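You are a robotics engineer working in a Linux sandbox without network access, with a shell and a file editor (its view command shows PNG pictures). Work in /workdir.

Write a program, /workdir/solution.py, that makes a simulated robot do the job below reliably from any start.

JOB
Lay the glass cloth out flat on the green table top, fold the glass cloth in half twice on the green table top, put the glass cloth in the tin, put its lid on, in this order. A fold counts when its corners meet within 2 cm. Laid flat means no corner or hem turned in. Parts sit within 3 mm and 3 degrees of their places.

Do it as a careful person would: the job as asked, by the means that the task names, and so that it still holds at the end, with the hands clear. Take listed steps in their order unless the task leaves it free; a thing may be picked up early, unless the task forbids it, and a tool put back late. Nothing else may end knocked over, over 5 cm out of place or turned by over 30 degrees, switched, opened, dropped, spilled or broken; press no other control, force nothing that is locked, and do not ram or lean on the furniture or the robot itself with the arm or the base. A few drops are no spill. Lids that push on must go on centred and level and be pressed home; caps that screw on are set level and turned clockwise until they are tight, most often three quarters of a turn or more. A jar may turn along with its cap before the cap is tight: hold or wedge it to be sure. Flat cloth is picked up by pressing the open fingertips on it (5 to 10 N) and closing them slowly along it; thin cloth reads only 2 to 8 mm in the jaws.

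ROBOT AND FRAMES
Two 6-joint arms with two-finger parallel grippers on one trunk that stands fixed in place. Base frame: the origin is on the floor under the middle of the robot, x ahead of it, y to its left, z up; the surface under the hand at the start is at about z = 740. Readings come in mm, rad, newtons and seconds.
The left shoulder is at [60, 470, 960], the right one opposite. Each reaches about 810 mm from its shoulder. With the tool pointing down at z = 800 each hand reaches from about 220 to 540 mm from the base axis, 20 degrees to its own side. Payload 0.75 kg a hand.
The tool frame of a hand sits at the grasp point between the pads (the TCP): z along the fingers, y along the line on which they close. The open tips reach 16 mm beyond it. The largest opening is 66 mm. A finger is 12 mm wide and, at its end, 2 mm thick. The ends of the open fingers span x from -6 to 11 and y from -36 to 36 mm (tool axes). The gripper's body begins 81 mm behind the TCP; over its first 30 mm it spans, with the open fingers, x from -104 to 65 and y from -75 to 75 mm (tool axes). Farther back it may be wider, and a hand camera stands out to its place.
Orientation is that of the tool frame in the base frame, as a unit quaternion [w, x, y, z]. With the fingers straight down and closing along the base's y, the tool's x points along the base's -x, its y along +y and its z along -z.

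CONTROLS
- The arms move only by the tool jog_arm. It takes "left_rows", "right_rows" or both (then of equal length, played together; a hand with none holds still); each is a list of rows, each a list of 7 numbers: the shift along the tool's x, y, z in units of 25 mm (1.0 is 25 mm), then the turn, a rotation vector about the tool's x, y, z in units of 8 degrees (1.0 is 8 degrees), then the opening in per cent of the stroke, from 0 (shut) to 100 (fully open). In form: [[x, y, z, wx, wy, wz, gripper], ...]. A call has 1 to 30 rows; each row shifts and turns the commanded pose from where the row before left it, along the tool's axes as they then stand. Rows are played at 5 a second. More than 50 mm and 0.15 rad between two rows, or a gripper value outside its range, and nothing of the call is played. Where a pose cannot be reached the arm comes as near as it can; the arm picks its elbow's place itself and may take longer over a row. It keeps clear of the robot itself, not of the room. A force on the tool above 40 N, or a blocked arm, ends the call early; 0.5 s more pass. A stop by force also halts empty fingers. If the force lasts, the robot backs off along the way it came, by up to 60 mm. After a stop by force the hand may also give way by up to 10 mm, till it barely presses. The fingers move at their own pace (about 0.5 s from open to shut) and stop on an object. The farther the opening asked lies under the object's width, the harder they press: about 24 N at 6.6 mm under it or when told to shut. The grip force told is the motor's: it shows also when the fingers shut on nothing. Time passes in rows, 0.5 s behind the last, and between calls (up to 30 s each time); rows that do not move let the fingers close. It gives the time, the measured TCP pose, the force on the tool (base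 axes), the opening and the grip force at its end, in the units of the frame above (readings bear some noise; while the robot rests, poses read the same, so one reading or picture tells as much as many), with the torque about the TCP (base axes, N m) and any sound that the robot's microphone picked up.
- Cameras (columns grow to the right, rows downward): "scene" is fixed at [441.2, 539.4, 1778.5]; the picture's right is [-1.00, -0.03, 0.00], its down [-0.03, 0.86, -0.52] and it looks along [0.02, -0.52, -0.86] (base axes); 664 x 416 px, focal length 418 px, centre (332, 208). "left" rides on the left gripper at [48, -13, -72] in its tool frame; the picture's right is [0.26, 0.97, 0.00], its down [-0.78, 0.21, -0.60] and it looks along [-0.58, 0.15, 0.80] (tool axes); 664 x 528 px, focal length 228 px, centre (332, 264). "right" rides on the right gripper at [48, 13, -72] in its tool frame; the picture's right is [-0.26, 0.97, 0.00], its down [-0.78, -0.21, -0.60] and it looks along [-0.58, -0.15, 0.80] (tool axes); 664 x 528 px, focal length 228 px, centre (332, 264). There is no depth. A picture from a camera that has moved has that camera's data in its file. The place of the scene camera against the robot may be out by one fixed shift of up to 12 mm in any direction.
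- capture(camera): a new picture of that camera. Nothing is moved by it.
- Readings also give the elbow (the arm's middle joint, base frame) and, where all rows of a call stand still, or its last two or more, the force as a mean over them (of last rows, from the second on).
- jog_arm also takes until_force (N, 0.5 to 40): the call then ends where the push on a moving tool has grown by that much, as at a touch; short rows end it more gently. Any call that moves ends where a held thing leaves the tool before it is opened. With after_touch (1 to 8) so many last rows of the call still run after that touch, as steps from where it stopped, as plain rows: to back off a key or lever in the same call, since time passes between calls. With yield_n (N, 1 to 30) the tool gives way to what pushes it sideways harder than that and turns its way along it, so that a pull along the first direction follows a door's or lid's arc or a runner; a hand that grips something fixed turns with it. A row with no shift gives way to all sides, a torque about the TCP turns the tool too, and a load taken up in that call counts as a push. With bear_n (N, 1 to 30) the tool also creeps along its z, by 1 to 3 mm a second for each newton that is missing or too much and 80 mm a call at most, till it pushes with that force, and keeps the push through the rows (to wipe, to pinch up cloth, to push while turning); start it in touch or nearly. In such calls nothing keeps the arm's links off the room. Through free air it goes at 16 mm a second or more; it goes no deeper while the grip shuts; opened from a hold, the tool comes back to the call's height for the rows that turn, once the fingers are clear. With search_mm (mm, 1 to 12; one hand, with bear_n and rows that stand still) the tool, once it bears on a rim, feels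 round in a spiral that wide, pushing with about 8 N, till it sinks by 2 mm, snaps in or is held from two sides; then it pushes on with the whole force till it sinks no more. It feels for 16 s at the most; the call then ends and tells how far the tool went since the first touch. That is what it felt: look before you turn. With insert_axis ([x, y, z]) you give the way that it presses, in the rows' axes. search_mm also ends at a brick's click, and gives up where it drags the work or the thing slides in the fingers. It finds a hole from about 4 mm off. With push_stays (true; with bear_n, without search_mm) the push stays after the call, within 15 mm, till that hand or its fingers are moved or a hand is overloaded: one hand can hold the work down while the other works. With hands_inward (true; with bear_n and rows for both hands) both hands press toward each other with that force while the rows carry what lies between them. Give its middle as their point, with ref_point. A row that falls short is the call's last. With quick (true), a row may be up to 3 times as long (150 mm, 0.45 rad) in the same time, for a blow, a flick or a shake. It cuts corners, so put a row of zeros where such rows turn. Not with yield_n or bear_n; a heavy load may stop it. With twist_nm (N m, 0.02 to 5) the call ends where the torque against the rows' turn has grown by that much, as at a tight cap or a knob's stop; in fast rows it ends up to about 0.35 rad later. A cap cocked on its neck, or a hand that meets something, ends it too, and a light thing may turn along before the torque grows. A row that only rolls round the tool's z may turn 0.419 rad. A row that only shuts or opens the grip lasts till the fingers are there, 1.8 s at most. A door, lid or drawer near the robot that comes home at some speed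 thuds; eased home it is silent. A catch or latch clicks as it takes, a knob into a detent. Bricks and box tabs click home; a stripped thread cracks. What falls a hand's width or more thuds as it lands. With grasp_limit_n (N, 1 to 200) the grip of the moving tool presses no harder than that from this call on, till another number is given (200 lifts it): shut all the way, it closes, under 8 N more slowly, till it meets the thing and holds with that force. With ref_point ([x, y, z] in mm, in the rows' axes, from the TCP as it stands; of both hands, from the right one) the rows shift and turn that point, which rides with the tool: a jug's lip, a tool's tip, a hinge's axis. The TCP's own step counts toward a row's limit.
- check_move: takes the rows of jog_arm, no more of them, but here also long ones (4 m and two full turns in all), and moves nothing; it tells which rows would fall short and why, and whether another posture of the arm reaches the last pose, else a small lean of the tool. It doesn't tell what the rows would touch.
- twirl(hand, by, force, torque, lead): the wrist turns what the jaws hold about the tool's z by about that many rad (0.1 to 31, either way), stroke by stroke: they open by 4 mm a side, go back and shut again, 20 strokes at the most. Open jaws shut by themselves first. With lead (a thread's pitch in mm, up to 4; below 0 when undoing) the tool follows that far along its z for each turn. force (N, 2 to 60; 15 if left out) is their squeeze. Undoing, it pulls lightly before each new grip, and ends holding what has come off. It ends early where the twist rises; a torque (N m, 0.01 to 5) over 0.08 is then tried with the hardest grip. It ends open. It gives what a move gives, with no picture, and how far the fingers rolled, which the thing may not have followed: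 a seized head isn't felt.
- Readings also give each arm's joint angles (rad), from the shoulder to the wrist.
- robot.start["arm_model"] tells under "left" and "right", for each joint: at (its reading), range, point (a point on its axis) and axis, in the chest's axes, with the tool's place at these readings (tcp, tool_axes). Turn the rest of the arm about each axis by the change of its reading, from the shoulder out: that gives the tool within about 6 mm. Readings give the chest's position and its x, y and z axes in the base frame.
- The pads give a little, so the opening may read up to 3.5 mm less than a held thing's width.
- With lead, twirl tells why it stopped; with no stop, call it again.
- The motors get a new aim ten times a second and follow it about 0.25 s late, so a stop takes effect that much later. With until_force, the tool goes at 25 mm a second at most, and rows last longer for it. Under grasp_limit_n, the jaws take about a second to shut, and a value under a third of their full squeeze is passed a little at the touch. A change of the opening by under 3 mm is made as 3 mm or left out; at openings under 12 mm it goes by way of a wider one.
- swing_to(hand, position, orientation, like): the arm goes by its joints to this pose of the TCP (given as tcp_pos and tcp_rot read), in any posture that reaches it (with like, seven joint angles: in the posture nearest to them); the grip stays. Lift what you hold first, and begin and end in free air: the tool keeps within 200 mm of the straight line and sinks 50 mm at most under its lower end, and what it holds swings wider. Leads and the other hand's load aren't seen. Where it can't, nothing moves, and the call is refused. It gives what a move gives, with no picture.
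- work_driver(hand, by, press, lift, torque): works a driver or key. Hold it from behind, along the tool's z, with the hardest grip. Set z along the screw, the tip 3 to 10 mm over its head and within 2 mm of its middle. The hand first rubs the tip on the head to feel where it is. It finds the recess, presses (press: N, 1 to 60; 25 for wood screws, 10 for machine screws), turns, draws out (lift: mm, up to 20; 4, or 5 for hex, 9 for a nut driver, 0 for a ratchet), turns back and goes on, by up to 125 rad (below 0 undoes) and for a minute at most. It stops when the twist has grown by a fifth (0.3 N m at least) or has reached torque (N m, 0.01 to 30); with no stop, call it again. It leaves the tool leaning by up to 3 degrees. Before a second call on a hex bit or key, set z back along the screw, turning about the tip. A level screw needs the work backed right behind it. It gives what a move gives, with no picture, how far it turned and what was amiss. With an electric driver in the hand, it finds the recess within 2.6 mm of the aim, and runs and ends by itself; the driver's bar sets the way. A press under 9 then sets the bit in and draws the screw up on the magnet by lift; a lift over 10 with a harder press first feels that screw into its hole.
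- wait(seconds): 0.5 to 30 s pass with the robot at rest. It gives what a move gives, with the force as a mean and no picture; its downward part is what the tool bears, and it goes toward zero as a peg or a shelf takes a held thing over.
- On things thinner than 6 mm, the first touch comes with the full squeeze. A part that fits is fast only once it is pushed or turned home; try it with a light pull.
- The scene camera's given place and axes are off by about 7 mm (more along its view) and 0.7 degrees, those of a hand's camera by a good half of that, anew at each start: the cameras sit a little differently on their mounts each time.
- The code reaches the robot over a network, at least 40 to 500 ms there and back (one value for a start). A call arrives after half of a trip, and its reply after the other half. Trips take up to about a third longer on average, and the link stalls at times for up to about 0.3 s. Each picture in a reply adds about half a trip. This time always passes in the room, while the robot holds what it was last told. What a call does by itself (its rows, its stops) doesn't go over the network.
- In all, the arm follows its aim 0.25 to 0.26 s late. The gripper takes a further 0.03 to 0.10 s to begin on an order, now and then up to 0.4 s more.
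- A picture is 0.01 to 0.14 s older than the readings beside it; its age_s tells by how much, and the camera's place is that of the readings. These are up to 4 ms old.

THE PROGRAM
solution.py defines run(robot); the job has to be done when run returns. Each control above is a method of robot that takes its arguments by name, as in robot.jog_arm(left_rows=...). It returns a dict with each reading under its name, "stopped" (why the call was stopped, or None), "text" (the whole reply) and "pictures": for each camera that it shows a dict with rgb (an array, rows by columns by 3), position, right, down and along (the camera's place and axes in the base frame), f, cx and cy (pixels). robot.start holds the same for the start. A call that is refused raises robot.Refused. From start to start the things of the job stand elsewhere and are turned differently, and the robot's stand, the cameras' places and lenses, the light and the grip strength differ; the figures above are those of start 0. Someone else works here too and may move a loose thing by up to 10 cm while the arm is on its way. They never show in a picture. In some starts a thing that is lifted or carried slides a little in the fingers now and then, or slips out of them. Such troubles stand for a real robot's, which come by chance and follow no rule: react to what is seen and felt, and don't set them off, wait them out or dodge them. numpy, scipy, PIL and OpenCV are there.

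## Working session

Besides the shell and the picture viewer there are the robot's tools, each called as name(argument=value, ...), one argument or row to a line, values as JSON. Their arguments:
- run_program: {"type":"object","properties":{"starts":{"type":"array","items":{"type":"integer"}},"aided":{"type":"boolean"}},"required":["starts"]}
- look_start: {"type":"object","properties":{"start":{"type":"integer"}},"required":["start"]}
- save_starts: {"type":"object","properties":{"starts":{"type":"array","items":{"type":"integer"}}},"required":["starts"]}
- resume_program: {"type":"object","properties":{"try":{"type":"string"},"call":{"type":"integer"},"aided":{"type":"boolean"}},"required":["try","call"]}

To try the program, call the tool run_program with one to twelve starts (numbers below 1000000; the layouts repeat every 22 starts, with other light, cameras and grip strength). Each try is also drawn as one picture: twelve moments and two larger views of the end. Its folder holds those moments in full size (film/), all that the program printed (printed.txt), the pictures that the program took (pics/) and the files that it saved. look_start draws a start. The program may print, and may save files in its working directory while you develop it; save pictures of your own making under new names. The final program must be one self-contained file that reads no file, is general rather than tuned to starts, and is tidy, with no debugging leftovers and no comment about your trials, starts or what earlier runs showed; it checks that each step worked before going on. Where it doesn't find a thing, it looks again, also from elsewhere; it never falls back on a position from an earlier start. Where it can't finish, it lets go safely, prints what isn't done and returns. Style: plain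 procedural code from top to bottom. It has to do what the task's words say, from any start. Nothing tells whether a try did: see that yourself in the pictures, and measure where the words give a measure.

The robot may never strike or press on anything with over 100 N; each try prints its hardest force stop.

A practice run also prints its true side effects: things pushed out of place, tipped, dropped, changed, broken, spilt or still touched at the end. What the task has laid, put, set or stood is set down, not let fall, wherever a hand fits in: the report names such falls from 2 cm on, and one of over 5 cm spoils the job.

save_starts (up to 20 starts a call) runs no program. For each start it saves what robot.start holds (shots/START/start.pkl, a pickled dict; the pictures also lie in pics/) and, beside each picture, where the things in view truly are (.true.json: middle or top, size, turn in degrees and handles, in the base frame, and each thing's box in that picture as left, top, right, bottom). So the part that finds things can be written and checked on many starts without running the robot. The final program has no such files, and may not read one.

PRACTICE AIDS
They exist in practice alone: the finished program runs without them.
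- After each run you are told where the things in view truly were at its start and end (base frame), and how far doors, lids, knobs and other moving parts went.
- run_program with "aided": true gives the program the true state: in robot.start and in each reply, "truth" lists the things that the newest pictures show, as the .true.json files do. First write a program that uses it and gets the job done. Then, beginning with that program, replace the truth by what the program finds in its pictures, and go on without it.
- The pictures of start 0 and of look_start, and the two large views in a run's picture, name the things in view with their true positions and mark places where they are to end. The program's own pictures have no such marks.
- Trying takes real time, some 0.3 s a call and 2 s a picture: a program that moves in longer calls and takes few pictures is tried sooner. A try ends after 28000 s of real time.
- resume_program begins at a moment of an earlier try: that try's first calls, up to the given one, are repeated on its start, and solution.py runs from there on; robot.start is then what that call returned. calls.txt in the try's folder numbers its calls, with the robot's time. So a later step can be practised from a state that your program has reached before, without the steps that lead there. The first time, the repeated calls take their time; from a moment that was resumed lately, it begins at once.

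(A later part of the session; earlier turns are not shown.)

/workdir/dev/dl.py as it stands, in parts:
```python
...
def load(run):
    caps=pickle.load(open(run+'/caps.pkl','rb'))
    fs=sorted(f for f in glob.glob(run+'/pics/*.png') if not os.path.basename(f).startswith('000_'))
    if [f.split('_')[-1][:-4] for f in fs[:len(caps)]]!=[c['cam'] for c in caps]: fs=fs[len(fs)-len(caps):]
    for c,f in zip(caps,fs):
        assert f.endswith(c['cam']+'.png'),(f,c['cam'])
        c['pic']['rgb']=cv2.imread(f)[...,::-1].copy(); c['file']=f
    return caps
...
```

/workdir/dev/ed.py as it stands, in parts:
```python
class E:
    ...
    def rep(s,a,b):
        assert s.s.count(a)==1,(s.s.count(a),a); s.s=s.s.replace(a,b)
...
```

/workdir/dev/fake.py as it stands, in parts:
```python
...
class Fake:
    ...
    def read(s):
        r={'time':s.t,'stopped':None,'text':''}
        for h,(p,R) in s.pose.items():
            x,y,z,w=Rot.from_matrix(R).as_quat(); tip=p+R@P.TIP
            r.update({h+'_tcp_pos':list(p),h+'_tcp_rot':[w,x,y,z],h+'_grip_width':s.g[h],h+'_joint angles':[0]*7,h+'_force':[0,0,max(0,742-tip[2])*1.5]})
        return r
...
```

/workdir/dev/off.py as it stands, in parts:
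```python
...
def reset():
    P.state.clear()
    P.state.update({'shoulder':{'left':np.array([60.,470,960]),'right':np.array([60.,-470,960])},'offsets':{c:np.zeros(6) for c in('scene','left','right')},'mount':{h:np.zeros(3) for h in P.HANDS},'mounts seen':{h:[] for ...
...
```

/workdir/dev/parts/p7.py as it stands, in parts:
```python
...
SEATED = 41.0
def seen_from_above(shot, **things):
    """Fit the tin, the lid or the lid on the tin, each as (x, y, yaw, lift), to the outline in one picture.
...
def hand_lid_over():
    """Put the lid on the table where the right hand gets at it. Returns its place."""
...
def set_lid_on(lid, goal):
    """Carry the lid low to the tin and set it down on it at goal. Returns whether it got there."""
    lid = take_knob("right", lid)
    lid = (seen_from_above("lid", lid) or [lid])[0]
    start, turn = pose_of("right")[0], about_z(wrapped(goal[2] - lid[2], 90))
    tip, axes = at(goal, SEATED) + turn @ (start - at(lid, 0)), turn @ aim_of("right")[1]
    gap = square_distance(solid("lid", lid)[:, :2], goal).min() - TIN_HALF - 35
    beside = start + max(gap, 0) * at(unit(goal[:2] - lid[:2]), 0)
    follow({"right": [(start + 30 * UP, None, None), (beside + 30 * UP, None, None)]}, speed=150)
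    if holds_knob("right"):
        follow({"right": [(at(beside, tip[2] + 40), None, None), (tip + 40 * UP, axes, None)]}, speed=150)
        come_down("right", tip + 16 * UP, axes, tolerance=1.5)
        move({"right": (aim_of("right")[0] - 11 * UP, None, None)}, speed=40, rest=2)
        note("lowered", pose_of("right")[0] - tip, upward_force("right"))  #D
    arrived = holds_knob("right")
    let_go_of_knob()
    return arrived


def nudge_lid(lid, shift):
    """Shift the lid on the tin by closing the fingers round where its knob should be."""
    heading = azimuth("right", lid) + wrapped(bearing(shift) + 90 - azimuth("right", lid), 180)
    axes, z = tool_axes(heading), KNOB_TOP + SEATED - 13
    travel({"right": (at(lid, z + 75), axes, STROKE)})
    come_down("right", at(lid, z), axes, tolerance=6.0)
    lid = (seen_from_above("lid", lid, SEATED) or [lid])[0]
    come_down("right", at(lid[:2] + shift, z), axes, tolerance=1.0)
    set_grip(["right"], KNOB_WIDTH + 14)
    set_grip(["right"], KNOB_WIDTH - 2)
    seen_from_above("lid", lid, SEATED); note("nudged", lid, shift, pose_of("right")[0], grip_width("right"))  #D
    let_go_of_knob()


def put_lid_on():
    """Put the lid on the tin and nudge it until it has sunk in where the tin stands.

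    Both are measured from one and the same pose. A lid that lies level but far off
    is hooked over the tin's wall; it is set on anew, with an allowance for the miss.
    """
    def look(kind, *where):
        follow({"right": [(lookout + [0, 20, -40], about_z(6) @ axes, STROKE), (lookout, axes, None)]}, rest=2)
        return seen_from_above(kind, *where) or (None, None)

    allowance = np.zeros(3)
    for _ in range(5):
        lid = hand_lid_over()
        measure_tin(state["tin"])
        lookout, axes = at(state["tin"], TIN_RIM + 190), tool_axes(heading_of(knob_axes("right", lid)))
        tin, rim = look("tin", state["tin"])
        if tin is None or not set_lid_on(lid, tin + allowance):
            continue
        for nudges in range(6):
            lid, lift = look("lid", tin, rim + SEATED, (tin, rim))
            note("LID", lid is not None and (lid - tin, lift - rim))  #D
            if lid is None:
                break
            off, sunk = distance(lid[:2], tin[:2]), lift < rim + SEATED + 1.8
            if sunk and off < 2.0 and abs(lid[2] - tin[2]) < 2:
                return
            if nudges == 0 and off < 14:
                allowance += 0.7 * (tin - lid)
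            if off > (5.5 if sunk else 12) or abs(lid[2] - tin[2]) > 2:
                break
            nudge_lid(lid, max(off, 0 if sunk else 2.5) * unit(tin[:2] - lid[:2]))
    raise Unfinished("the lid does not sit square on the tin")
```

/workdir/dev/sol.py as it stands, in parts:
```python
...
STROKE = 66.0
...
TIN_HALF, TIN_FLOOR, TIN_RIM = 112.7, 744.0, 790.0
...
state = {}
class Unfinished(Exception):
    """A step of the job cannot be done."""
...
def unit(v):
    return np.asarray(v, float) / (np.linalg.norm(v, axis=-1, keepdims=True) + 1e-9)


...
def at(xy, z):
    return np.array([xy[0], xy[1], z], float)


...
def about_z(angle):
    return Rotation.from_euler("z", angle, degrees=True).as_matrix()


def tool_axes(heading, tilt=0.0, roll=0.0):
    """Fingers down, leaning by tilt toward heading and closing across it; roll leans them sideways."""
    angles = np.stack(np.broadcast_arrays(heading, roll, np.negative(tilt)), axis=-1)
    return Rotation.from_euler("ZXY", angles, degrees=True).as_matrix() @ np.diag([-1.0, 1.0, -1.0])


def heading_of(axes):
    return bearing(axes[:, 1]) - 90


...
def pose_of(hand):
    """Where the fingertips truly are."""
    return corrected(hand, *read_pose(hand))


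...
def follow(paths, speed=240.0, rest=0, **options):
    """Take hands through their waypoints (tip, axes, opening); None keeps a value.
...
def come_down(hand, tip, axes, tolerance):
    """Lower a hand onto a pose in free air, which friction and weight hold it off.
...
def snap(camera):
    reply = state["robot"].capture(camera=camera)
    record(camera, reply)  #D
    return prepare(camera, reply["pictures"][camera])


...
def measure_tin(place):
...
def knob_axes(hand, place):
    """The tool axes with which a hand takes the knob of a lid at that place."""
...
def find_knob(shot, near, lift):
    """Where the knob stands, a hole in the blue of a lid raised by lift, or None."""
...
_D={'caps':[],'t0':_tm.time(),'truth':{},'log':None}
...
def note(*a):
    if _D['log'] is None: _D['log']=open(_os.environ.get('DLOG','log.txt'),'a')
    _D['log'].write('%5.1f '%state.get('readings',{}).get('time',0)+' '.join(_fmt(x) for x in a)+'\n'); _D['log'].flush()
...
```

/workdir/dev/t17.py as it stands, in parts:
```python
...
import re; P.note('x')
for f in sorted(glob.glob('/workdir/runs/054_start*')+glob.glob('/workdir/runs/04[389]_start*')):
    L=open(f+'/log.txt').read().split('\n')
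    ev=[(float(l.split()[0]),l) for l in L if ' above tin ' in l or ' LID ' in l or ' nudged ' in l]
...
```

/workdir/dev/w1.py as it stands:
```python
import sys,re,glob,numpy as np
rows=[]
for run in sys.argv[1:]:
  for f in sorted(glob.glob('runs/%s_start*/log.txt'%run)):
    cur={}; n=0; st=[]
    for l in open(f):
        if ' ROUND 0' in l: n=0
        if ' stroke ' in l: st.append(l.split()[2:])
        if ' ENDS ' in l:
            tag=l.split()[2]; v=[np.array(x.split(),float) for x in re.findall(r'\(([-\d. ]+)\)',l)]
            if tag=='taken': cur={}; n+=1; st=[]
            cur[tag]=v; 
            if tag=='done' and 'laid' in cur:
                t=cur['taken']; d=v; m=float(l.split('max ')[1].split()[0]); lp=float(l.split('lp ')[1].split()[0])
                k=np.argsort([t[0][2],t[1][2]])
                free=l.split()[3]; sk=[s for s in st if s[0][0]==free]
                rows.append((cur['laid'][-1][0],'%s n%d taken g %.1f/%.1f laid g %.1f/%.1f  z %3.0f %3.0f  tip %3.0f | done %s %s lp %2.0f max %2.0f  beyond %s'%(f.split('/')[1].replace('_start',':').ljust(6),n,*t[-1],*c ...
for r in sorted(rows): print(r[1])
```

```bash
cd /workdir; PYTHONPATH=dev python3 - <<'E'
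from ed import E
with E('p7') as e:
    e.rep('''    lid = (seen_from_above("lid", lid) or [lid])[0]
    start, turn''','''    start, turn''')
    e.rep('''    lid = (seen_from_above("lid", lid, SEATED) or [lid])[0]
    come_down("right", at(lid[:2] + shift, z), axes, tolerance=1.0)
''','''    knob = find_knob(snap("right"), lid, lid[3])
    come_down("right", at((lid[:2] if knob is None else knob) + shift, z), axes, tolerance=1.0)
''')
    e.rep('''    seen_from_above("lid", lid, SEATED); note("nudged", lid, shift,''','''    note("nudged", lid, knob, shift,''')
s=open('dev/parts/p7.py').read()
i=s.index('def put_lid_on')
s=s[:i]+'''def put_lid_on():
    """Put the lid on the tin and nudge it until it has sunk in and hides the tin all round.

    Both are measured from one and the same pose. A lid that lies level but far off
    is hooked over the tin's wall; it is set on anew, with an allowance for the miss.
    """
    def look():
        follow({"right": [(lookout + [0, 20, -40], about_z(6) @ axes, STROKE), (lookout, axes, None)]}, rest=2)
        return snap("right")

    allowance = np.zeros(3)
    for _ in range(5):
        lid = hand_lid_over()
        measure_tin(state["tin"])
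        lookout, axes = at(state["tin"], TIN_RIM + 190), tool_axes(heading_of(knob_axes("right", lid)))
        tin, = seen_from_above(look(), tin=np.r_[state["tin"], 0]) or [None]
        if tin is None or not set_lid_on(lid, tin[:3] + allowance):
            continue
        for nudges in range(6):
            shot, seated = look(), tin + [0, 0, 0, SEATED]
            alone, both = seen_from_above(shot, lid=seated), seen_from_above(shot, tin=tin, lid=seated)
            note("LID", alone and alone[0] - tin, both and both[1] - both[0])  #D
            if alone and alone[0][3] < seated[3] + 1:
                return
            if not both:
                break
            tin, lid = both
            miss, level = (tin - lid)[:3], lid[3] < seated[3] + 1
            off = np.linalg.norm(miss[:2])
            if nudges == 0 and off < 14:
                allowance += 0.6 * miss
            if off > (5.5 if level else 12) or abs(miss[2]) > 2:
                break
            nudge_lid(lid, max(off, 2.5) * unit(miss[:2]))
    raise Unfinished("the lid does not sit square on the tin")

'''
open('dev/parts/p7.py','w').write(s)
E
grep -h " above tin " runs/054_start*/log.txt runs/04[389]_start*/log.txt | cut -c1-140 | head -30
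dev/build.sh; cd dev; cat > t18.py <<'E'
from off import *
P.note('x')
for f in sorted(glob.glob('/workdir/runs/054_start*')+glob.glob('/workdir/runs/04[389]_start*')):
    L=open(f+'/log.txt').read().split('\n')
    ev=[(float(l.split()[0]),l) for l in L if ' nudged ' in l]
    if not ev: continue
    caps=dl.load(f); reset(); print(f[-11:]); [shot(c) for c in caps[:6]]
    for t,l in ev:
        print('  ',l[:150])
        for c in [c for c in caps if c['cam']=='right' and c['read']['time']<t+.06][-2:]:
            s=shot(c,True); D=P._D['truth']['tin lid']; T=P._D['truth']['tin']
            k=P.find_knob(s,np.array(D['centre']),D['centre'][2]-757)
            print('     %.0f'%c['read']['time'],'true',D['centre'],'rel tin',np.subtract(D['centre'],T['centre'])[:2],'knob',k,'tip',P.pose_of('right')[0])
E
python3 t18.py
```

```text
442.9 above tin [410.1 -377.8 89.7 -0.16] [0.13 0.22 0.35] 577
523.9 above tin [410.0 -377.8 89.7 -0.44] [0.13 0.22 0.34] 580
524.1 above tin [415.6 -483.7 90.0 -0.95] [0.10 0.19 0.27] 592
447.7 above tin [408.6 -377.8 89.9 -0.11] [0.17 0.26 0.35] 580
491.6 above tin [407.3 -477.9 0.06 -0.15] [0.16 0.30 0.45] 588
602.4 above tin [403.1 -472.8 0.24 -0.12] [0.16 0.28 0.43] 586
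468.1 above tin [411.1 -381.2 0.63 -0.69] [0.10 0.17 0.22] 601
385.5 above tin [407.8 -482.2 0.52 -0.49] [0.11 0.19 0.26] 578
458.6 above tin [407.5 -381.1 0.51 -0.33] [0.12 0.21 0.29] 575
469.2 above tin [407.6 -482.3 0.42 -0.65] [0.10 0.17 0.24] 577
551.3 above tin [407.6 -482.0 0.42 -0.61] [0.11 0.18 0.23] 580
635.0 above tin [407.6 -482.5 0.40 -0.74] [0.10 0.17 0.24] 579
417.7 above tin [413.3 -378.8 1.06 -0.39] [0.11 0.20 0.29] 593
504.3 above tin [410.8 -378.6 0.03 -0.33] [0.10 0.18 0.26] 576
397.3 above tin [407.3 -293.7 0.21 -0.41] [0.09 0.15 0.21] 573
482.6 above tin [392.3 -299.8 0.92 -0.22] [0.08 0.14 0.20] 571
410.6 above tin [411.6 -381.3 0.53 -0.76] [0.08 0.15 0.22] 600
/043_start6
   505.3 nudged [408.4 -381.3 1.24] [2.77 0.10] [410.8 -381.8 799.2] 25.7
     498 true [409.0, -380.0, 803.0] rel tin [-1.  0.] knob [ 411.  -381.9] tip [ 406.5 -381.8  806.3]
     505 true [409.0, -381.0, 802.0] rel tin [-1. -1.] knob None tip [ 410.8 -381.8  799.2]
/043_start9
   430.5 nudged [412.9 -482.3 1.09] [-4.6 -0.42] [406.8 -482.9 798.8] 25.7
     422 true [412.0, -480.0, 803.0] rel tin [2. 0.] knob [ 409.4 -481.3] tip [ 412.1 -481.3  805.5]
     430 true [409.0, -480.0, 801.0] rel tin [-1.  0.] knob None tip [ 406.8 -482.9  798.8]
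/049_start2
   559.6 nudged [411.2 -376.3 -0.83] [-0.38 -2.47] [410.4 -380.1 800.7] 25.3
     552 true [411.0, -379.0, 803.0] rel tin [1. 1.] knob [ 409. -379.] tip [ 410.  -374.5  805.4]
     560 true [410.0, -381.0, 801.0] rel tin [ 0. -1.] knob None tip [ 410.4 -380.1  800.7]
/049_start5
   433.9 nudged [414.4 -288.4 0.35] [-7.1 -5.3] [405.6 -294.4 800.5] 25.3
     427 true [418.0, -291.0, 803.0] rel tin [8. 3.] knob [ 413.5 -290.3] tip [ 415.9 -289.   802.4]
     434 true [411.0, -296.0, 799.0] rel tin [8. 0.] knob None tip [ 405.6 -294.4  800.5]
054_start44
   590.0 nudged [432.6 -479.8 91.5] [-2.88 3.8] [429.3 -477.3 801.1] 22.0
     574 true [411.0, -483.0, 805.0] rel tin [ 1. -3.] knob [ 416.1 -483.6] tip [ 417.3 -486.8  804.8]
     590 true [412.0, -485.0, 807.0] rel tin [ 2. -5.] knob None tip [ 429.3 -477.3  801.1]
054_start46
   498.0 nudged [416.7 -394.3 91.9] [-5.9 -5.0] [410.8 -399.6 801.2] 22.0
     491 true [415.0, -377.0, 807.0] rel tin [5. 3.] knob [ 411.5 -376.3] tip [ 411.4 -370.7  805. ]
     498 true [406.0, -382.0, 799.0] rel tin [-1. -1.] knob None tip [ 410.8 -399.6  801.2]
   518.7 nudged [403.1 -388.3 89.2] [4.0 2.41] [406.2 -386.8 800.9] 25.2
     512 true [406.0, -382.0, 799.0] rel tin [-1. -1.] knob [ 402.9 -382. ] tip [ 401.3 -378.4  803.3]
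     519 true [406.0, -382.0, 799.0] rel tin [-1. -1.] knob None tip [ 406.2 -386.8  801. ]
   539.8 nudged [404.3 -373.0 89.2] [3.6 2.10] [406.7 -372.7 800.9] 25.2
     533 true [406.0, -382.0, 799.0] rel tin [-1. -1.] knob [ 403.9 -381.7] tip [ 402.5 -377.7  804.2]
     540 true [413.0, -378.0, 799.0] rel tin [0. 0.] knob None tip [ 406.7 -372.7  800.9]
   561.0 nudged [410.3 -368.1 89.1] [-2.75 -1.94] [407.1 -370.7 800.6] 25.2
     554 true [413.0, -378.0, 799.0] rel tin [0. 0.] knob [ 409.8 -377.9] tip [ 408.4 -374.4  803.7]
     561 true [414.0, -377.0, 799.0] rel tin [1. 1.] knob None tip [ 407.1 -370.7  800.6]
054_start58
   541.8 nudged [414.1 -490.7 0.55] [-8.2 -0.10] [405.2 -491.8 801.5] 21.8
     526 true [415.0, -480.0, 803.0] rel tin [5. 0.] knob [ 409.3 -477.2] tip [ 414.5 -474.2  807.3]
     542 true [411.0, -474.0, 799.0] rel tin [0. 1.] knob None tip [ 405.2 -491.8  801.5]
```

```bash
cd /workdir; cat dev/ea.py; python3 dev/ea.py 054 049 048 2>&1 | cut -c1-220 | head -70
```

```text
import sys,re,glob,numpy as np
for f in sorted(glob.glob('runs/%s_start*/log.txt'%sys.argv[1])):
    L=open(f).read().split('\n'); 
    R=[i for i,l in enumerate(L) if ' ROUND ' in l]+[len(L)]
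    for a,b in zip(R,R[1:]):
        seg=L[a:b]
        if float(seg[0].split()[-1])<0.97: continue
        t=[x for x in seg if 'TRUE NOW' in x][0]; c=np.array(re.findall(r'-?\d+',t[t.index('(('):]),float).reshape(4,3)
        o=[np.argmax(c[:,:2]@d) for d in ([-1,1],[-1,-1],[1,-1],[1,1])]; c=c[o]
        sides=np.linalg.norm(c-np.roll(c,-1,0),axis=1)
        fl=([x for x in seg if 'flat?' in x]+[''])[0]; v=[np.array(x.split(),float).round().astype(int).tolist() for x in re.findall(r'\[([^\]]*)\]',fl)]
        act=' '.join(x.split()[1]+(' '+x.split()[2][0]+x[x.index('['):x.index(']')+1] if x.split()[1]=='EAR' else '') for x in seg if len(x.split())>1 and x.split()[1] in('EAR','lay','TURN','grips','SLIPPED'))
        print(f.split('start')[1][:2],seg[0].split()[0].rjust(5),'z',(c[:,2]-741).astype(int).tolist(),'sides',sides.astype(int).tolist(),t.split()[4],'| seen',*v,'|',act)
42 126.7 z [0, 0, 9, 1] sides [331, 350, 350, 316] 0.96 | seen [341, 356, 355, 347] [4, 2, 10, 2] [4, 2, 4, 8] | lay
42 174.2 z [0, 2, 4, 6] sides [355, 354, 355, 351] 1.00 | seen [357, 356, 351, 355] [8, 2, 1, 0] [4, 1, 3, 1] | grips
43 151.4 z [0, 15, 4, 1] sides [344, 349, 348, 286] 0.93 | seen | lay
43 204.5 z [2, 16, 4, 4] sides [347, 350, 342, 352] 1.00 | seen [354, 356, 357, 363] [2, 12, 2, 15] [2, 1, 5, 2] | EAR r[277.9 -165.4] EAR l[631.7 208.9]
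43 236.5 z [2, 15, 4, 1] sides [349, 347, 347, 347] 1.00 | seen [356, 353, 353, 361] [4, 8, 1, 11] [2, 1, 5, 2] | grips
43 598.6 z [2, 0, 0, 4] sides [353, 354, 343, 343] 0.98 | seen | 
44 140.7 z [0, 8, 10, 12] sides [300, 353, 346, 301] 0.96 | seen [357, 347, 348, 356] [-11, 2, 7, 0] [23, 1, 3, 35] | lay
44 196.6 z [5, 8, 10, 6] sides [350, 352, 350, 355] 0.99 | seen [359, 349, 360, 358] [7, 5, 6, 1] [4, 1, 1, 2] | grips
45 123.3 z [1, 0, 6, 1] sides [351, 346, 349, 351] 0.98 | seen [354, 351, 349, 354] [4, 1, 4, 4] [2, 1, 3, 2] | grips
45 202.9 z [0, 0, 8, 0] sides [353, 335, 348, 351] 0.96 | seen [372, 353, 312, 358] [1, 15, 6, 5] [1, 15, 4, 2] | lay
45 246.8 z [0, 1, 0, 0] sides [352, 355, 350, 343] 0.99 | seen [358, 357, 357, 342] [2, 5, 5, 3] [1, 1, 2, 4] | grips
46 230.9 z [5, 14, 3, 7] sides [346, 341, 350, 348] 0.98 | seen [353, 356, 351, 353] [6, 11, 1, 4] [2, 1, 3, 1] | grips
47 128.9 z [0, 21, 4, 1] sides [334, 336, 351, 321] 0.97 | seen [350, 360, 354, 347] [9, 16, 3, 11] [5, 3, 4, 2] | EAR r[235.1 -201.8]
47 147.0 z [0, 17, 4, 1] sides [337, 336, 351, 321] 0.96 | seen [350, 358, 354, 347] [10, 15, 3, 11] [7, 4, 4, 1] | lay
47 191.4 z [0, 17, 4, 0] sides [344, 345, 345, 346] 0.99 | seen [351, 359, 356, 359] [6, 13, 8, 7] [4, 2, 4, 1] | EAR r[274.9 -177.2]
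47 209.2 z [0, 15, 4, 0] sides [345, 343, 345, 346] 0.98 | seen [351, 355, 356, 360] [8, 12, 8, 8] [6, 3, 4, 1] | grips
47 374.8 z [0, 0, 8, 1] sides [346, 334, 318, 319] 0.97 | seen [356, 338, 351, 366] [7, 10, 4, 31] [2, 4, 4, 1] | EAR l[589.1 166.6]
47 388.8 z [0, 0, 8, 1] sides [347, 335, 315, 319] 0.97 | seen [358, 340, 348, 365] [8, 9, 3, 30] [3, 4, 4, 2] | lay
47 471.2 z [14, 5, 5, 14] sides [332, 352, 346, 324] 1.00 | seen [362, 359, 348, 360] [1, 5, 3, 5] [12, 1, 5, 7] | grips
48 323.1 z [8, 0, 6, 17] sides [348, 357, 334, 328] 0.97 | seen [348, 352, 358, 357] [2, 3, 5, 26] [3, 2, 3, 2] | EAR l[657.0 224.4]
48 337.7 z [7, 0, 6, 18] sides [351, 357, 334, 336] 0.98 | seen [353, 350, 349, 358] [4, 4, 4, 18] [2, 2, 3, 4] | lay
48 382.3 z [12, 0, 7, 18] sides [348, 350, 340, 340] 0.99 | seen [352, 350, 351, 360] [7, 2, 2, 17] [2, 1, 2, 2] | EAR l[616.7 171.7]
48 396.5 z [12, 0, 8, 18] sides [349, 350, 338, 336] 0.98 | seen [352, 351, 346, 358] [7, 3, 1, 17] [2, 1, 4, 5] | lay
48 439.3 z [11, 0, 2, 22] sides [349, 353, 336, 328] 0.99 | seen [354, 354, 353, 361] [6, 4, 3, 22] [2, 1, 2, 1] | EAR l[618.1 211.5]
48 454.1 z [10, 0, 2, 17] sides [350, 352, 341, 337] 0.99 | seen [356, 354, 348, 359] [7, 5, 2, 14] [1, 1, 4, 3] | grips
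49 100.9 z [0, 2, 9, 0] sides [348, 352, 287, 275] 0.95 | seen | lay
49 164.7 z [0, 8, 0, 1] sides [314, 350, 353, 347] 0.97 | seen [344, 357, 357, 350] [11, 5, 4, 9] [3, 1, 4, 10] | lay
49 210.2 z [1, 5, 0, 6] sides [349, 352, 345, 348] 0.98 | seen [358, 359, 350, 346] [7, 10, 7, -3] [4, 1, 3, 2] | grips
57 110.7 z [0, 8, 4, 0] sides [338, 337, 351, 347] 0.97 | seen [353, 348, 350, 362] [6, 16, 3, 9] [7, 1, 4, 2] | EAR r[250.5 -203.6]
57 130.3 z [0, 6, 4, 0] sides [333, 345, 351, 346] 0.97 | seen [353, 346, 351, 362] [7, 11, 2, 10] [10, 1, 4, 2] | lay
57 177.1 z [0, 13, 8, 0] sides [347, 335, 342, 346] 0.98 | seen [357, 352, 341, 362] [11, 13, 2, 8] [4, 1, 3, 5] | EAR l[234.8 112.0] EAR r[284.2 -242.0]
57 207.8 z [0, 10, 8, 0] sides [346, 342, 342, 344] 0.97 | seen [356, 351, 342, 361] [12, 7, 2, 9] [4, 1, 3, 5] | grips
57 516.6 z [25, 9, 0, 0] sides [326, 291, 328, 322] 0.91 | seen | lay
57 557.2 z [17, 2, 3, 4] sides [349, 345, 312, 312] 0.95 | seen [354, 347, 350, 360] [11, 6, -3, 33] [3, 3, 3, 3] | EAR l[258.5 138.5] EAR l[618.2 141.8]
57 583.9 z [12, 2, 3, 0] sides [349, 346, 306, 313] 0.96 | seen | 
58 245.4 z [8, 0, 0, 14] sides [344, 352, 341, 341] 0.99 | seen [357, 351, 354, 353] [8, 8, 9, 3] [3, 1, 3, 2] | grips
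60 142.3 z [7, 0, 8, 8] sides [326, 342, 345, 334] 0.95 | seen | lay
60 190.0 z [14, 0, 8, 7] sides [342, 338, 344, 345] 0.99 | seen [354, 352, 355, 354] [5, 6, 14, 4] [2, 2, 1, 2] | EAR l[613.6 -18.5]
60 205.5 z [14, 3, 8, 8] sides [338, 340, 341, 344] 0.98 | seen [352, 354, 355, 351] [6, 6, 18, 4] [2, 4, 2, 2] | lay
60 309.1 z [3, 16, 8, 7] sides [345, 340, 344, 346] 0.99 | seen [358, 352, 355, 353] [3, 5, 5, 10] [2, 2, 2, 2] | lay
60 352.8 z [0, 12, 7, 6] sides [350, 341, 345, 346] 0.99 | seen [360, 354, 349, 352] [1, 4, 0, 10] [2, 4, 1, 2] | TURN
60 556.0 z [5, 0, 10, 2] sides [349, 338, 341, 346] 0.96 | seen [361, 347, 346, 353] [4, 7, 9, 4] [2, 8, 2, 4] | grips
```

```bash
cd /workdir; grep -H "^GRIP_DEPTH" dev/parts_v*/p6.py | tail -8; grep -H '"free": (2' dev/parts_v*/p5.py | cut -c1-170 | tail -8; python3 dev/w1.py 054 2>&1 | cut -c1-250; python3 dev/f3.py 054 | cut -c1-220
```

```text
dev/parts_v14/p6.py:GRIP_DEPTH = 33.0
dev/parts_v15/p6.py:GRIP_DEPTH = 28.0
dev/parts_v16/p6.py:GRIP_DEPTH = 29.0
dev/parts_v17/p6.py:GRIP_DEPTH = 47.0
dev/parts_v13/p5.py:           "free": (2, 44.0, -11.0, 14.0, 2.0, 8.0), "joined": (2, 44.0, -11.0, 12.0, 0.0, 1.0)}
dev/parts_v14/p5.py:           "free": (2, 44.0, -11.0, 14.0, 2.0, 8.0), "joined": (2, 44.0, -11.0, 12.0, 0.0, 1.0)}
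dev/parts_v15/p5.py:           "free": (2, 43.0, -14.0, (0.0, 14.0), 2.5, 8.0), "joined": (2, 43.0, -14.0, (0.0, 12.0), 0.5, 1.0)}
dev/parts_v16/p5.py:           "free": (2, 38.0, -14.0, (0.0, 14.0), 2.5, 8.0), "joined": (2, 38.0, -14.0, (0.0, 12.0), 0.5, 1.0),
dev/parts_v17/p5.py:           "free": (2, 47.0, -14.0, (0.0, 14.0), 2.3, 8.0), "joined": (2, 47.0, -14.0, (0.0, 12.0), 0.5, 1.0),
054:47 n1 taken g 2.2/10.7 laid g 2.2/10.7  z   2  23  tip -47 | done [-34  14  13] [ 8 23  5] lp 40 max 48  beyond 9.3
054:58 n1 taken g 2.6/3.5 laid g 2.5/3.4  z   0   1  tip -37 | done [-30   6  13] [-10   8  15] lp 10 max 33  beyond 4.7
054:49 n4 taken g 2.7/4.4 laid g 2.6/4.2  z   1  11  tip -58 | done [-44 -10  14] [-24 -10  19] lp  8 max 47  beyond 2.91
054:57 n1 taken g 2.9/4.2 laid g 2.9/4.0  z  -2  28  tip -48 | done [-24  10  19] [18 10  1] lp  2 max 47  beyond 25.1
054:43 n1 taken g 3.0/2.6 laid g 3.0/2.6  z  -3  26  tip -51 | done [-8  0 19] [2 4 3] lp 18 max 21  beyond 15.6
054:45 n1 taken g 4.1/4.7 laid g 3.1/4.3  z  13  20  tip -49 | done [-4  1  7] [-8  0  5] lp 29 max 29  beyond 15.1
054:48 n1 taken g 3.4/6.2 laid g 3.4/5.7  z   0   7  tip -47 | done [-20   1  18] [-14  -6  15] lp  9 max 27  beyond 6.1
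054:46 n1 taken g 3.5/3.0 laid g 3.5/3.0  z   1  29  tip -41 | done [-7 -2 19] [ 2 -4  4] lp  2 max 20  beyond 6.1
054:44 n1 taken g 3.7/5.9 laid g 3.7/5.6  z   7  27  tip -45 | done [ 1 -5 12] [ 4 -9  4] lp  6 max 12  beyond 6.1
054:42 n1 taken g 6.0/6.5 laid g 4.4/4.4  z  -3   1  tip -45 | done [-3 -4 17] [ 1 -5 14] lp  3 max 17  beyond 8.1
054 42  226.3  L d(far-near)   -3    3  -2 |  5|  R d(far-near)   -1   -4  -5 |  6| g  (2.30 2.30) 341.7   st 4.0 1.50 -3.5 -0.50 | miss 7.8 1.98 1.14 -0.43
054 43  293.1  L d(far-near)  -17   -7  -1 | 18|  R d(far-near)   -2  -12 -17 | 21| g  (2.40 2.40) 337.9   st 2.50 1.50 4.0 -2.50 | miss 3.5 8.1 1.31 10.8
054 44  248.6  L d(far-near)    2    4  -6 |  7|  R d(far-near)   -1   -1 -10 | 10| g  (2.20 2.20) 338.5   st -2.00 6.0 2.00 -0.50 | miss 6.7 5.3 5.6 0.81
054 45  160.5  L d(far-near)  -21  -10  -2 | 23|  R d(far-near)   -2  -11  -4 | 12| g  (2.30 2.30) 330.9   st -5.0 -8.5 2.00 1.00 | miss 3.7 0.81 4.2 4.4
054 45  280.1  L d(far-near)  -22  -16   3 | 27|  R d(far-near)   -1  -13  -1 | 13| g  (2.30 2.30) 332.3   st 0.50 -4.0 0.00 2.50 | miss 1.77 5.3 5.2 2.72
054 46  271.0  L d(far-near)    0    0  -7 |  7|  R d(far-near)  -11   -9 -15 | 21| g  (2.20 3.0) 336.9   st 5.0 -1.50 0.00 1.00 | miss 5.7 11.0 1.01 3.5
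054 47  254.2  L d(far-near)   -6    8   6 | 12|  R d(far-near)  -16    6 -16 | 23| g  (2.20 2.20) 333.1   st 7.5 3.00 0.00 1.50 | miss 7.9 11.6 8.2 7.8
054 47  514.0  L d(far-near)  -25   27 -16 | 40|  R d(far-near)   -5    3  -9 | 11| g  (2.20 2.20) 336.0   st -3.00 -3.5 -0.50 0.50 | miss 0.55 4.8 3.4 5.4
054 48  518.6  L d(far-near)    1    3 -16 | 16|  R d(far-near)   -3   -1  -2 |  4| g  (2.20 2.20) 336.3   st 3.5 -3.00 -4.5 -3.00 | miss 6.7 4.7 2.50 14.3
054 49  249.8  L d(far-near)    1   11  -4 | 12|  R d(far-near)   -1    1  -9 |  9| g  (2.60 2.40) 336.4   st -3.5 -7.0 -1.50 0.50 | miss 6.8 9.9 7.3 -3.2
054 57  263.3  L d(far-near)    0    2  -2 |  3|  R d(far-near)   -4   -4 -17 | 18| g  (2.30 2.70) 330.7 E  st 1.00 1.50 15.0 -2.50 | miss 12.5 7.3 1.73 8.6
054 58  286.1  L d(far-near)   -4    8 -12 | 15|  R d(far-near)   -1    0  -2 |  2| g  (2.20 2.20) 338.7   st 4.5 -6.5 0.50 1.00 | miss 8.1 8.0 9.3 2.73
054 60  593.6  L d(far-near)   -3    3  -7 |  8|  R d(far-near)    2    9 -10 | 14| g  (2.40 2.70) 334.4   st -4.5 -2.00 1.00 1.00 | miss 4.2 7.2 8.9 3.6
```

```bash
cd /workdir; ls -d runs/0[45]*_start* | sed 's/_start.*//' | uniq -c | tr '\n' ' '; echo; python3 dev/w1.py 048 049 050 051 052 053 2>&1 | cut -c1-250; cat dev/w1.py
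```

```text
     12 runs/040      12 runs/041      12 runs/042      12 runs/043      12 runs/044       1 runs/045       1 runs/046       1 runs/047      12 runs/048      12 runs/049      12 runs/050       1 runs/051       1 runs/052       1 runs/053      12 runs/054 
048:11 n1 taken g 1.5/2.6 laid g 1.5/2.6  z   0  28  tip -32 | done [-172 -214    2] [ 33 -20   1] lp  4 max 282  beyond []
050:36 n2 taken g 2.3/1.8 laid g 2.1/1.8  z   3   8  tip -34 | done [-6 -8 11] [  0 -10  10] lp 10 max 15  beyond 2.47
048:10 n1 taken g 2.2/5.5 laid g 2.2/5.2  z  10  15  tip -31 | done [-58 -24  17] [-44 -22  10] lp  8 max 67  beyond []
049:10 n1 taken g 2.2/4.1 laid g 2.2/4.1  z  12  29  tip -35 | done [13  5  3] [29  2  1] lp  3 max 30  beyond 75.5
049:6  n1 taken g 2.2/2.5 laid g 2.2/2.5  z   5  15  tip -38 | done [ 18 -20   3] [ 22 -16   1] lp  3 max 29  beyond 67.5
050:37 n2 taken g 2.3/2.0 laid g 2.2/2.0  z   7  14  tip -27 | done [0 8 8] [12 10  1] lp  2 max 17  beyond 16.0
049:5  n1 taken g 2.3/4.1 laid g 2.3/3.9  z  14  24  tip -31 | done [6 6 5] [16  4  1] lp  1 max 16  beyond 62.2
049:8  n1 taken g 2.3/2.3 laid g 2.3/2.3  z  12  13  tip -36 | done [-12   2  14] [-6  0  8] lp  2 max 17  beyond 64.5
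050:35 n1 taken g 2.5/1.8 laid g 2.3/1.8  z  12  14  tip -32 | done [-8  8  9] [-2  8  2] lp  4 max 14  beyond 8.7
049:4  n1 taken g 2.4/4.9 laid g 2.4/4.9  z   6  12  tip -29 | done [ 4  2 11] [22  4  8] lp 16 max 27  beyond 71.9
049:9  n1 taken g 2.4/3.6 laid g 2.4/2.4  z  10  11  tip -25 | done [ 15 -10  10] [18 -5  1] lp  6 max 22  beyond 62.4
048:13 n1 taken g 2.6/6.2 laid g 2.6/4.6  z   7  18  tip -34 | done [-14   8  13] [8 5 5] lp  7 max 24  beyond []
049:3  n4 taken g 2.6/2.9 laid g 2.6/2.9  z  11  31  tip -28 | done [4 4 9] [25  4  1] lp  9 max 29  beyond 68.3
050:41 n1 taken g 2.6/6.3 laid g 2.6/4.3  z   8  25  tip -25 | done [ 0 16  2] [18 16  2] lp  2 max 25  beyond 20.7
049:0  n1 taken g 2.7/4.6 laid g 2.7/4.6  z  11  18  tip -26 | done [ 0 -3 10] [26 -6  1] lp  5 max 28  beyond 69.9
050:38 n3 taken g 2.7/4.3 laid g 2.7/1.9  z   8   8  tip -23 | done [4 2 9] [-18   0  12] lp 11 max 26  beyond 6.8
048:6  n1 taken g 2.8/4.3 laid g 2.8/4.0  z  12  17  tip -36 | done [-15   0   6] [  8 -13  10] lp  6 max 27  beyond []
048:3  n1 taken g 2.9/4.3 laid g 2.9/4.3  z   7  16  tip -31 | done [-12   2   9] [-2 -2 11] lp  2 max 14  beyond []
049:1  n1 taken g 2.9/2.7 laid g 2.9/2.7  z  -1  13  tip -23 | done [16 -4 17] [ 20 -10  10] lp  1 max 25  beyond 71.2
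049:7  n1 taken g 3.0/2.0 laid g 3.0/1.7  z   5   7  tip -29 | done [-4 12  3] [ 2 10  3] lp 13 max 19  beyond 54.4
050:29 n1 taken g 2.9/2.2 laid g 3.0/1.9  z  -8  11  tip -26 | done [-14   0  19] [-10   4   6] lp  2 max 21  beyond 4.3
050:39 n1 taken g 3.0/2.5 laid g 3.0/2.5  z  12  19  tip -27 | done [-4 -8 11] [10 -6  8] lp  2 max 15  beyond 5.5
048:9  n1 taken g 3.1/6.2 laid g 3.4/6.0  z  13  26  tip -30 | done [-10   2   9] [-4 -2  7] lp  2 max 11  beyond []
049:2  n1 taken g 6.2/7.1 laid g 4.6/4.8  z   0  17  tip -21 | done [22  2 15] [28 -2  1] lp  5 max 31  beyond 75.2
048:4  n1 taken g 7.7/4.2 laid g 8.0/4.2  z   8  13  tip -30 | done [-114 -208   10] [  8 -10  16] lp  2 max 237  beyond []
048:7  n1 taken g 9.6/4.3 laid g 9.6/4.3  z  10  15  tip -32 | done [-140 -169   29] [ 0 -4 12] lp  2 max 221  beyond []
048:0  n1 taken g 9.9/4.6 laid g 9.9/4.6  z   5  14  tip -32 | done [-122 -168   11] [ 6 -6 15] lp  6 max 209  beyond []
048:8  n1 taken g 10.3/4.2 laid g 10.4/4.0  z  -5  18  tip -33 | done [-140 -180    9] [ 0  1 10] lp  8 max 230  beyond []
import sys,re,glob,numpy as np
rows=[]
for run in sys.argv[1:]:
  for f in sorted(glob.glob('runs/%s_start*/log.txt'%run)):
    cur={}; n=0; st=[]
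    for l in open(f):
        if ' ROUND 0' in l: n=0
        if ' stroke ' in l: st.append(l.split()[2:])
        if ' ENDS ' in l:
            tag=l.split()[2]; v=[np.array(x.split(),float) for x in re.findall(r'\(([-\d. ]+)\)',l)]
            if tag=='taken': cur={}; n+=1; st=[]
            cur[tag]=v; 
            if tag=='done' and 'laid' in cur:
                t=cur['taken']; d=v; m=float(l.split('max ')[1].split()[0]); lp=float(l.split('lp ')[1].split()[0])
                k=np.argsort([t[0][2],t[1][2]])
                free=l.split()[3]; sk=[s for s in st if s[0][0]==free]
                rows.append((cur['laid'][-1][0],'%s n%d taken g %.1f/%.1f laid g %.1f/%.1f  z %3.0f %3.0f  tip %3.0f | done %s %s lp %2.0f max %2.0f  beyond %s'%(f.split('/')[1].replace('_start',':').ljust(6),n,*t[-1],*cur['laid'][-1],t[k[0]][2],t[k[1]][2],cur['laid'][4][0],d[k[0]].astype(int),d[k[1]].astype(int),lp,m,sk and sk[-1][-1])))
for r in sorted(rows): print(r[1])
```

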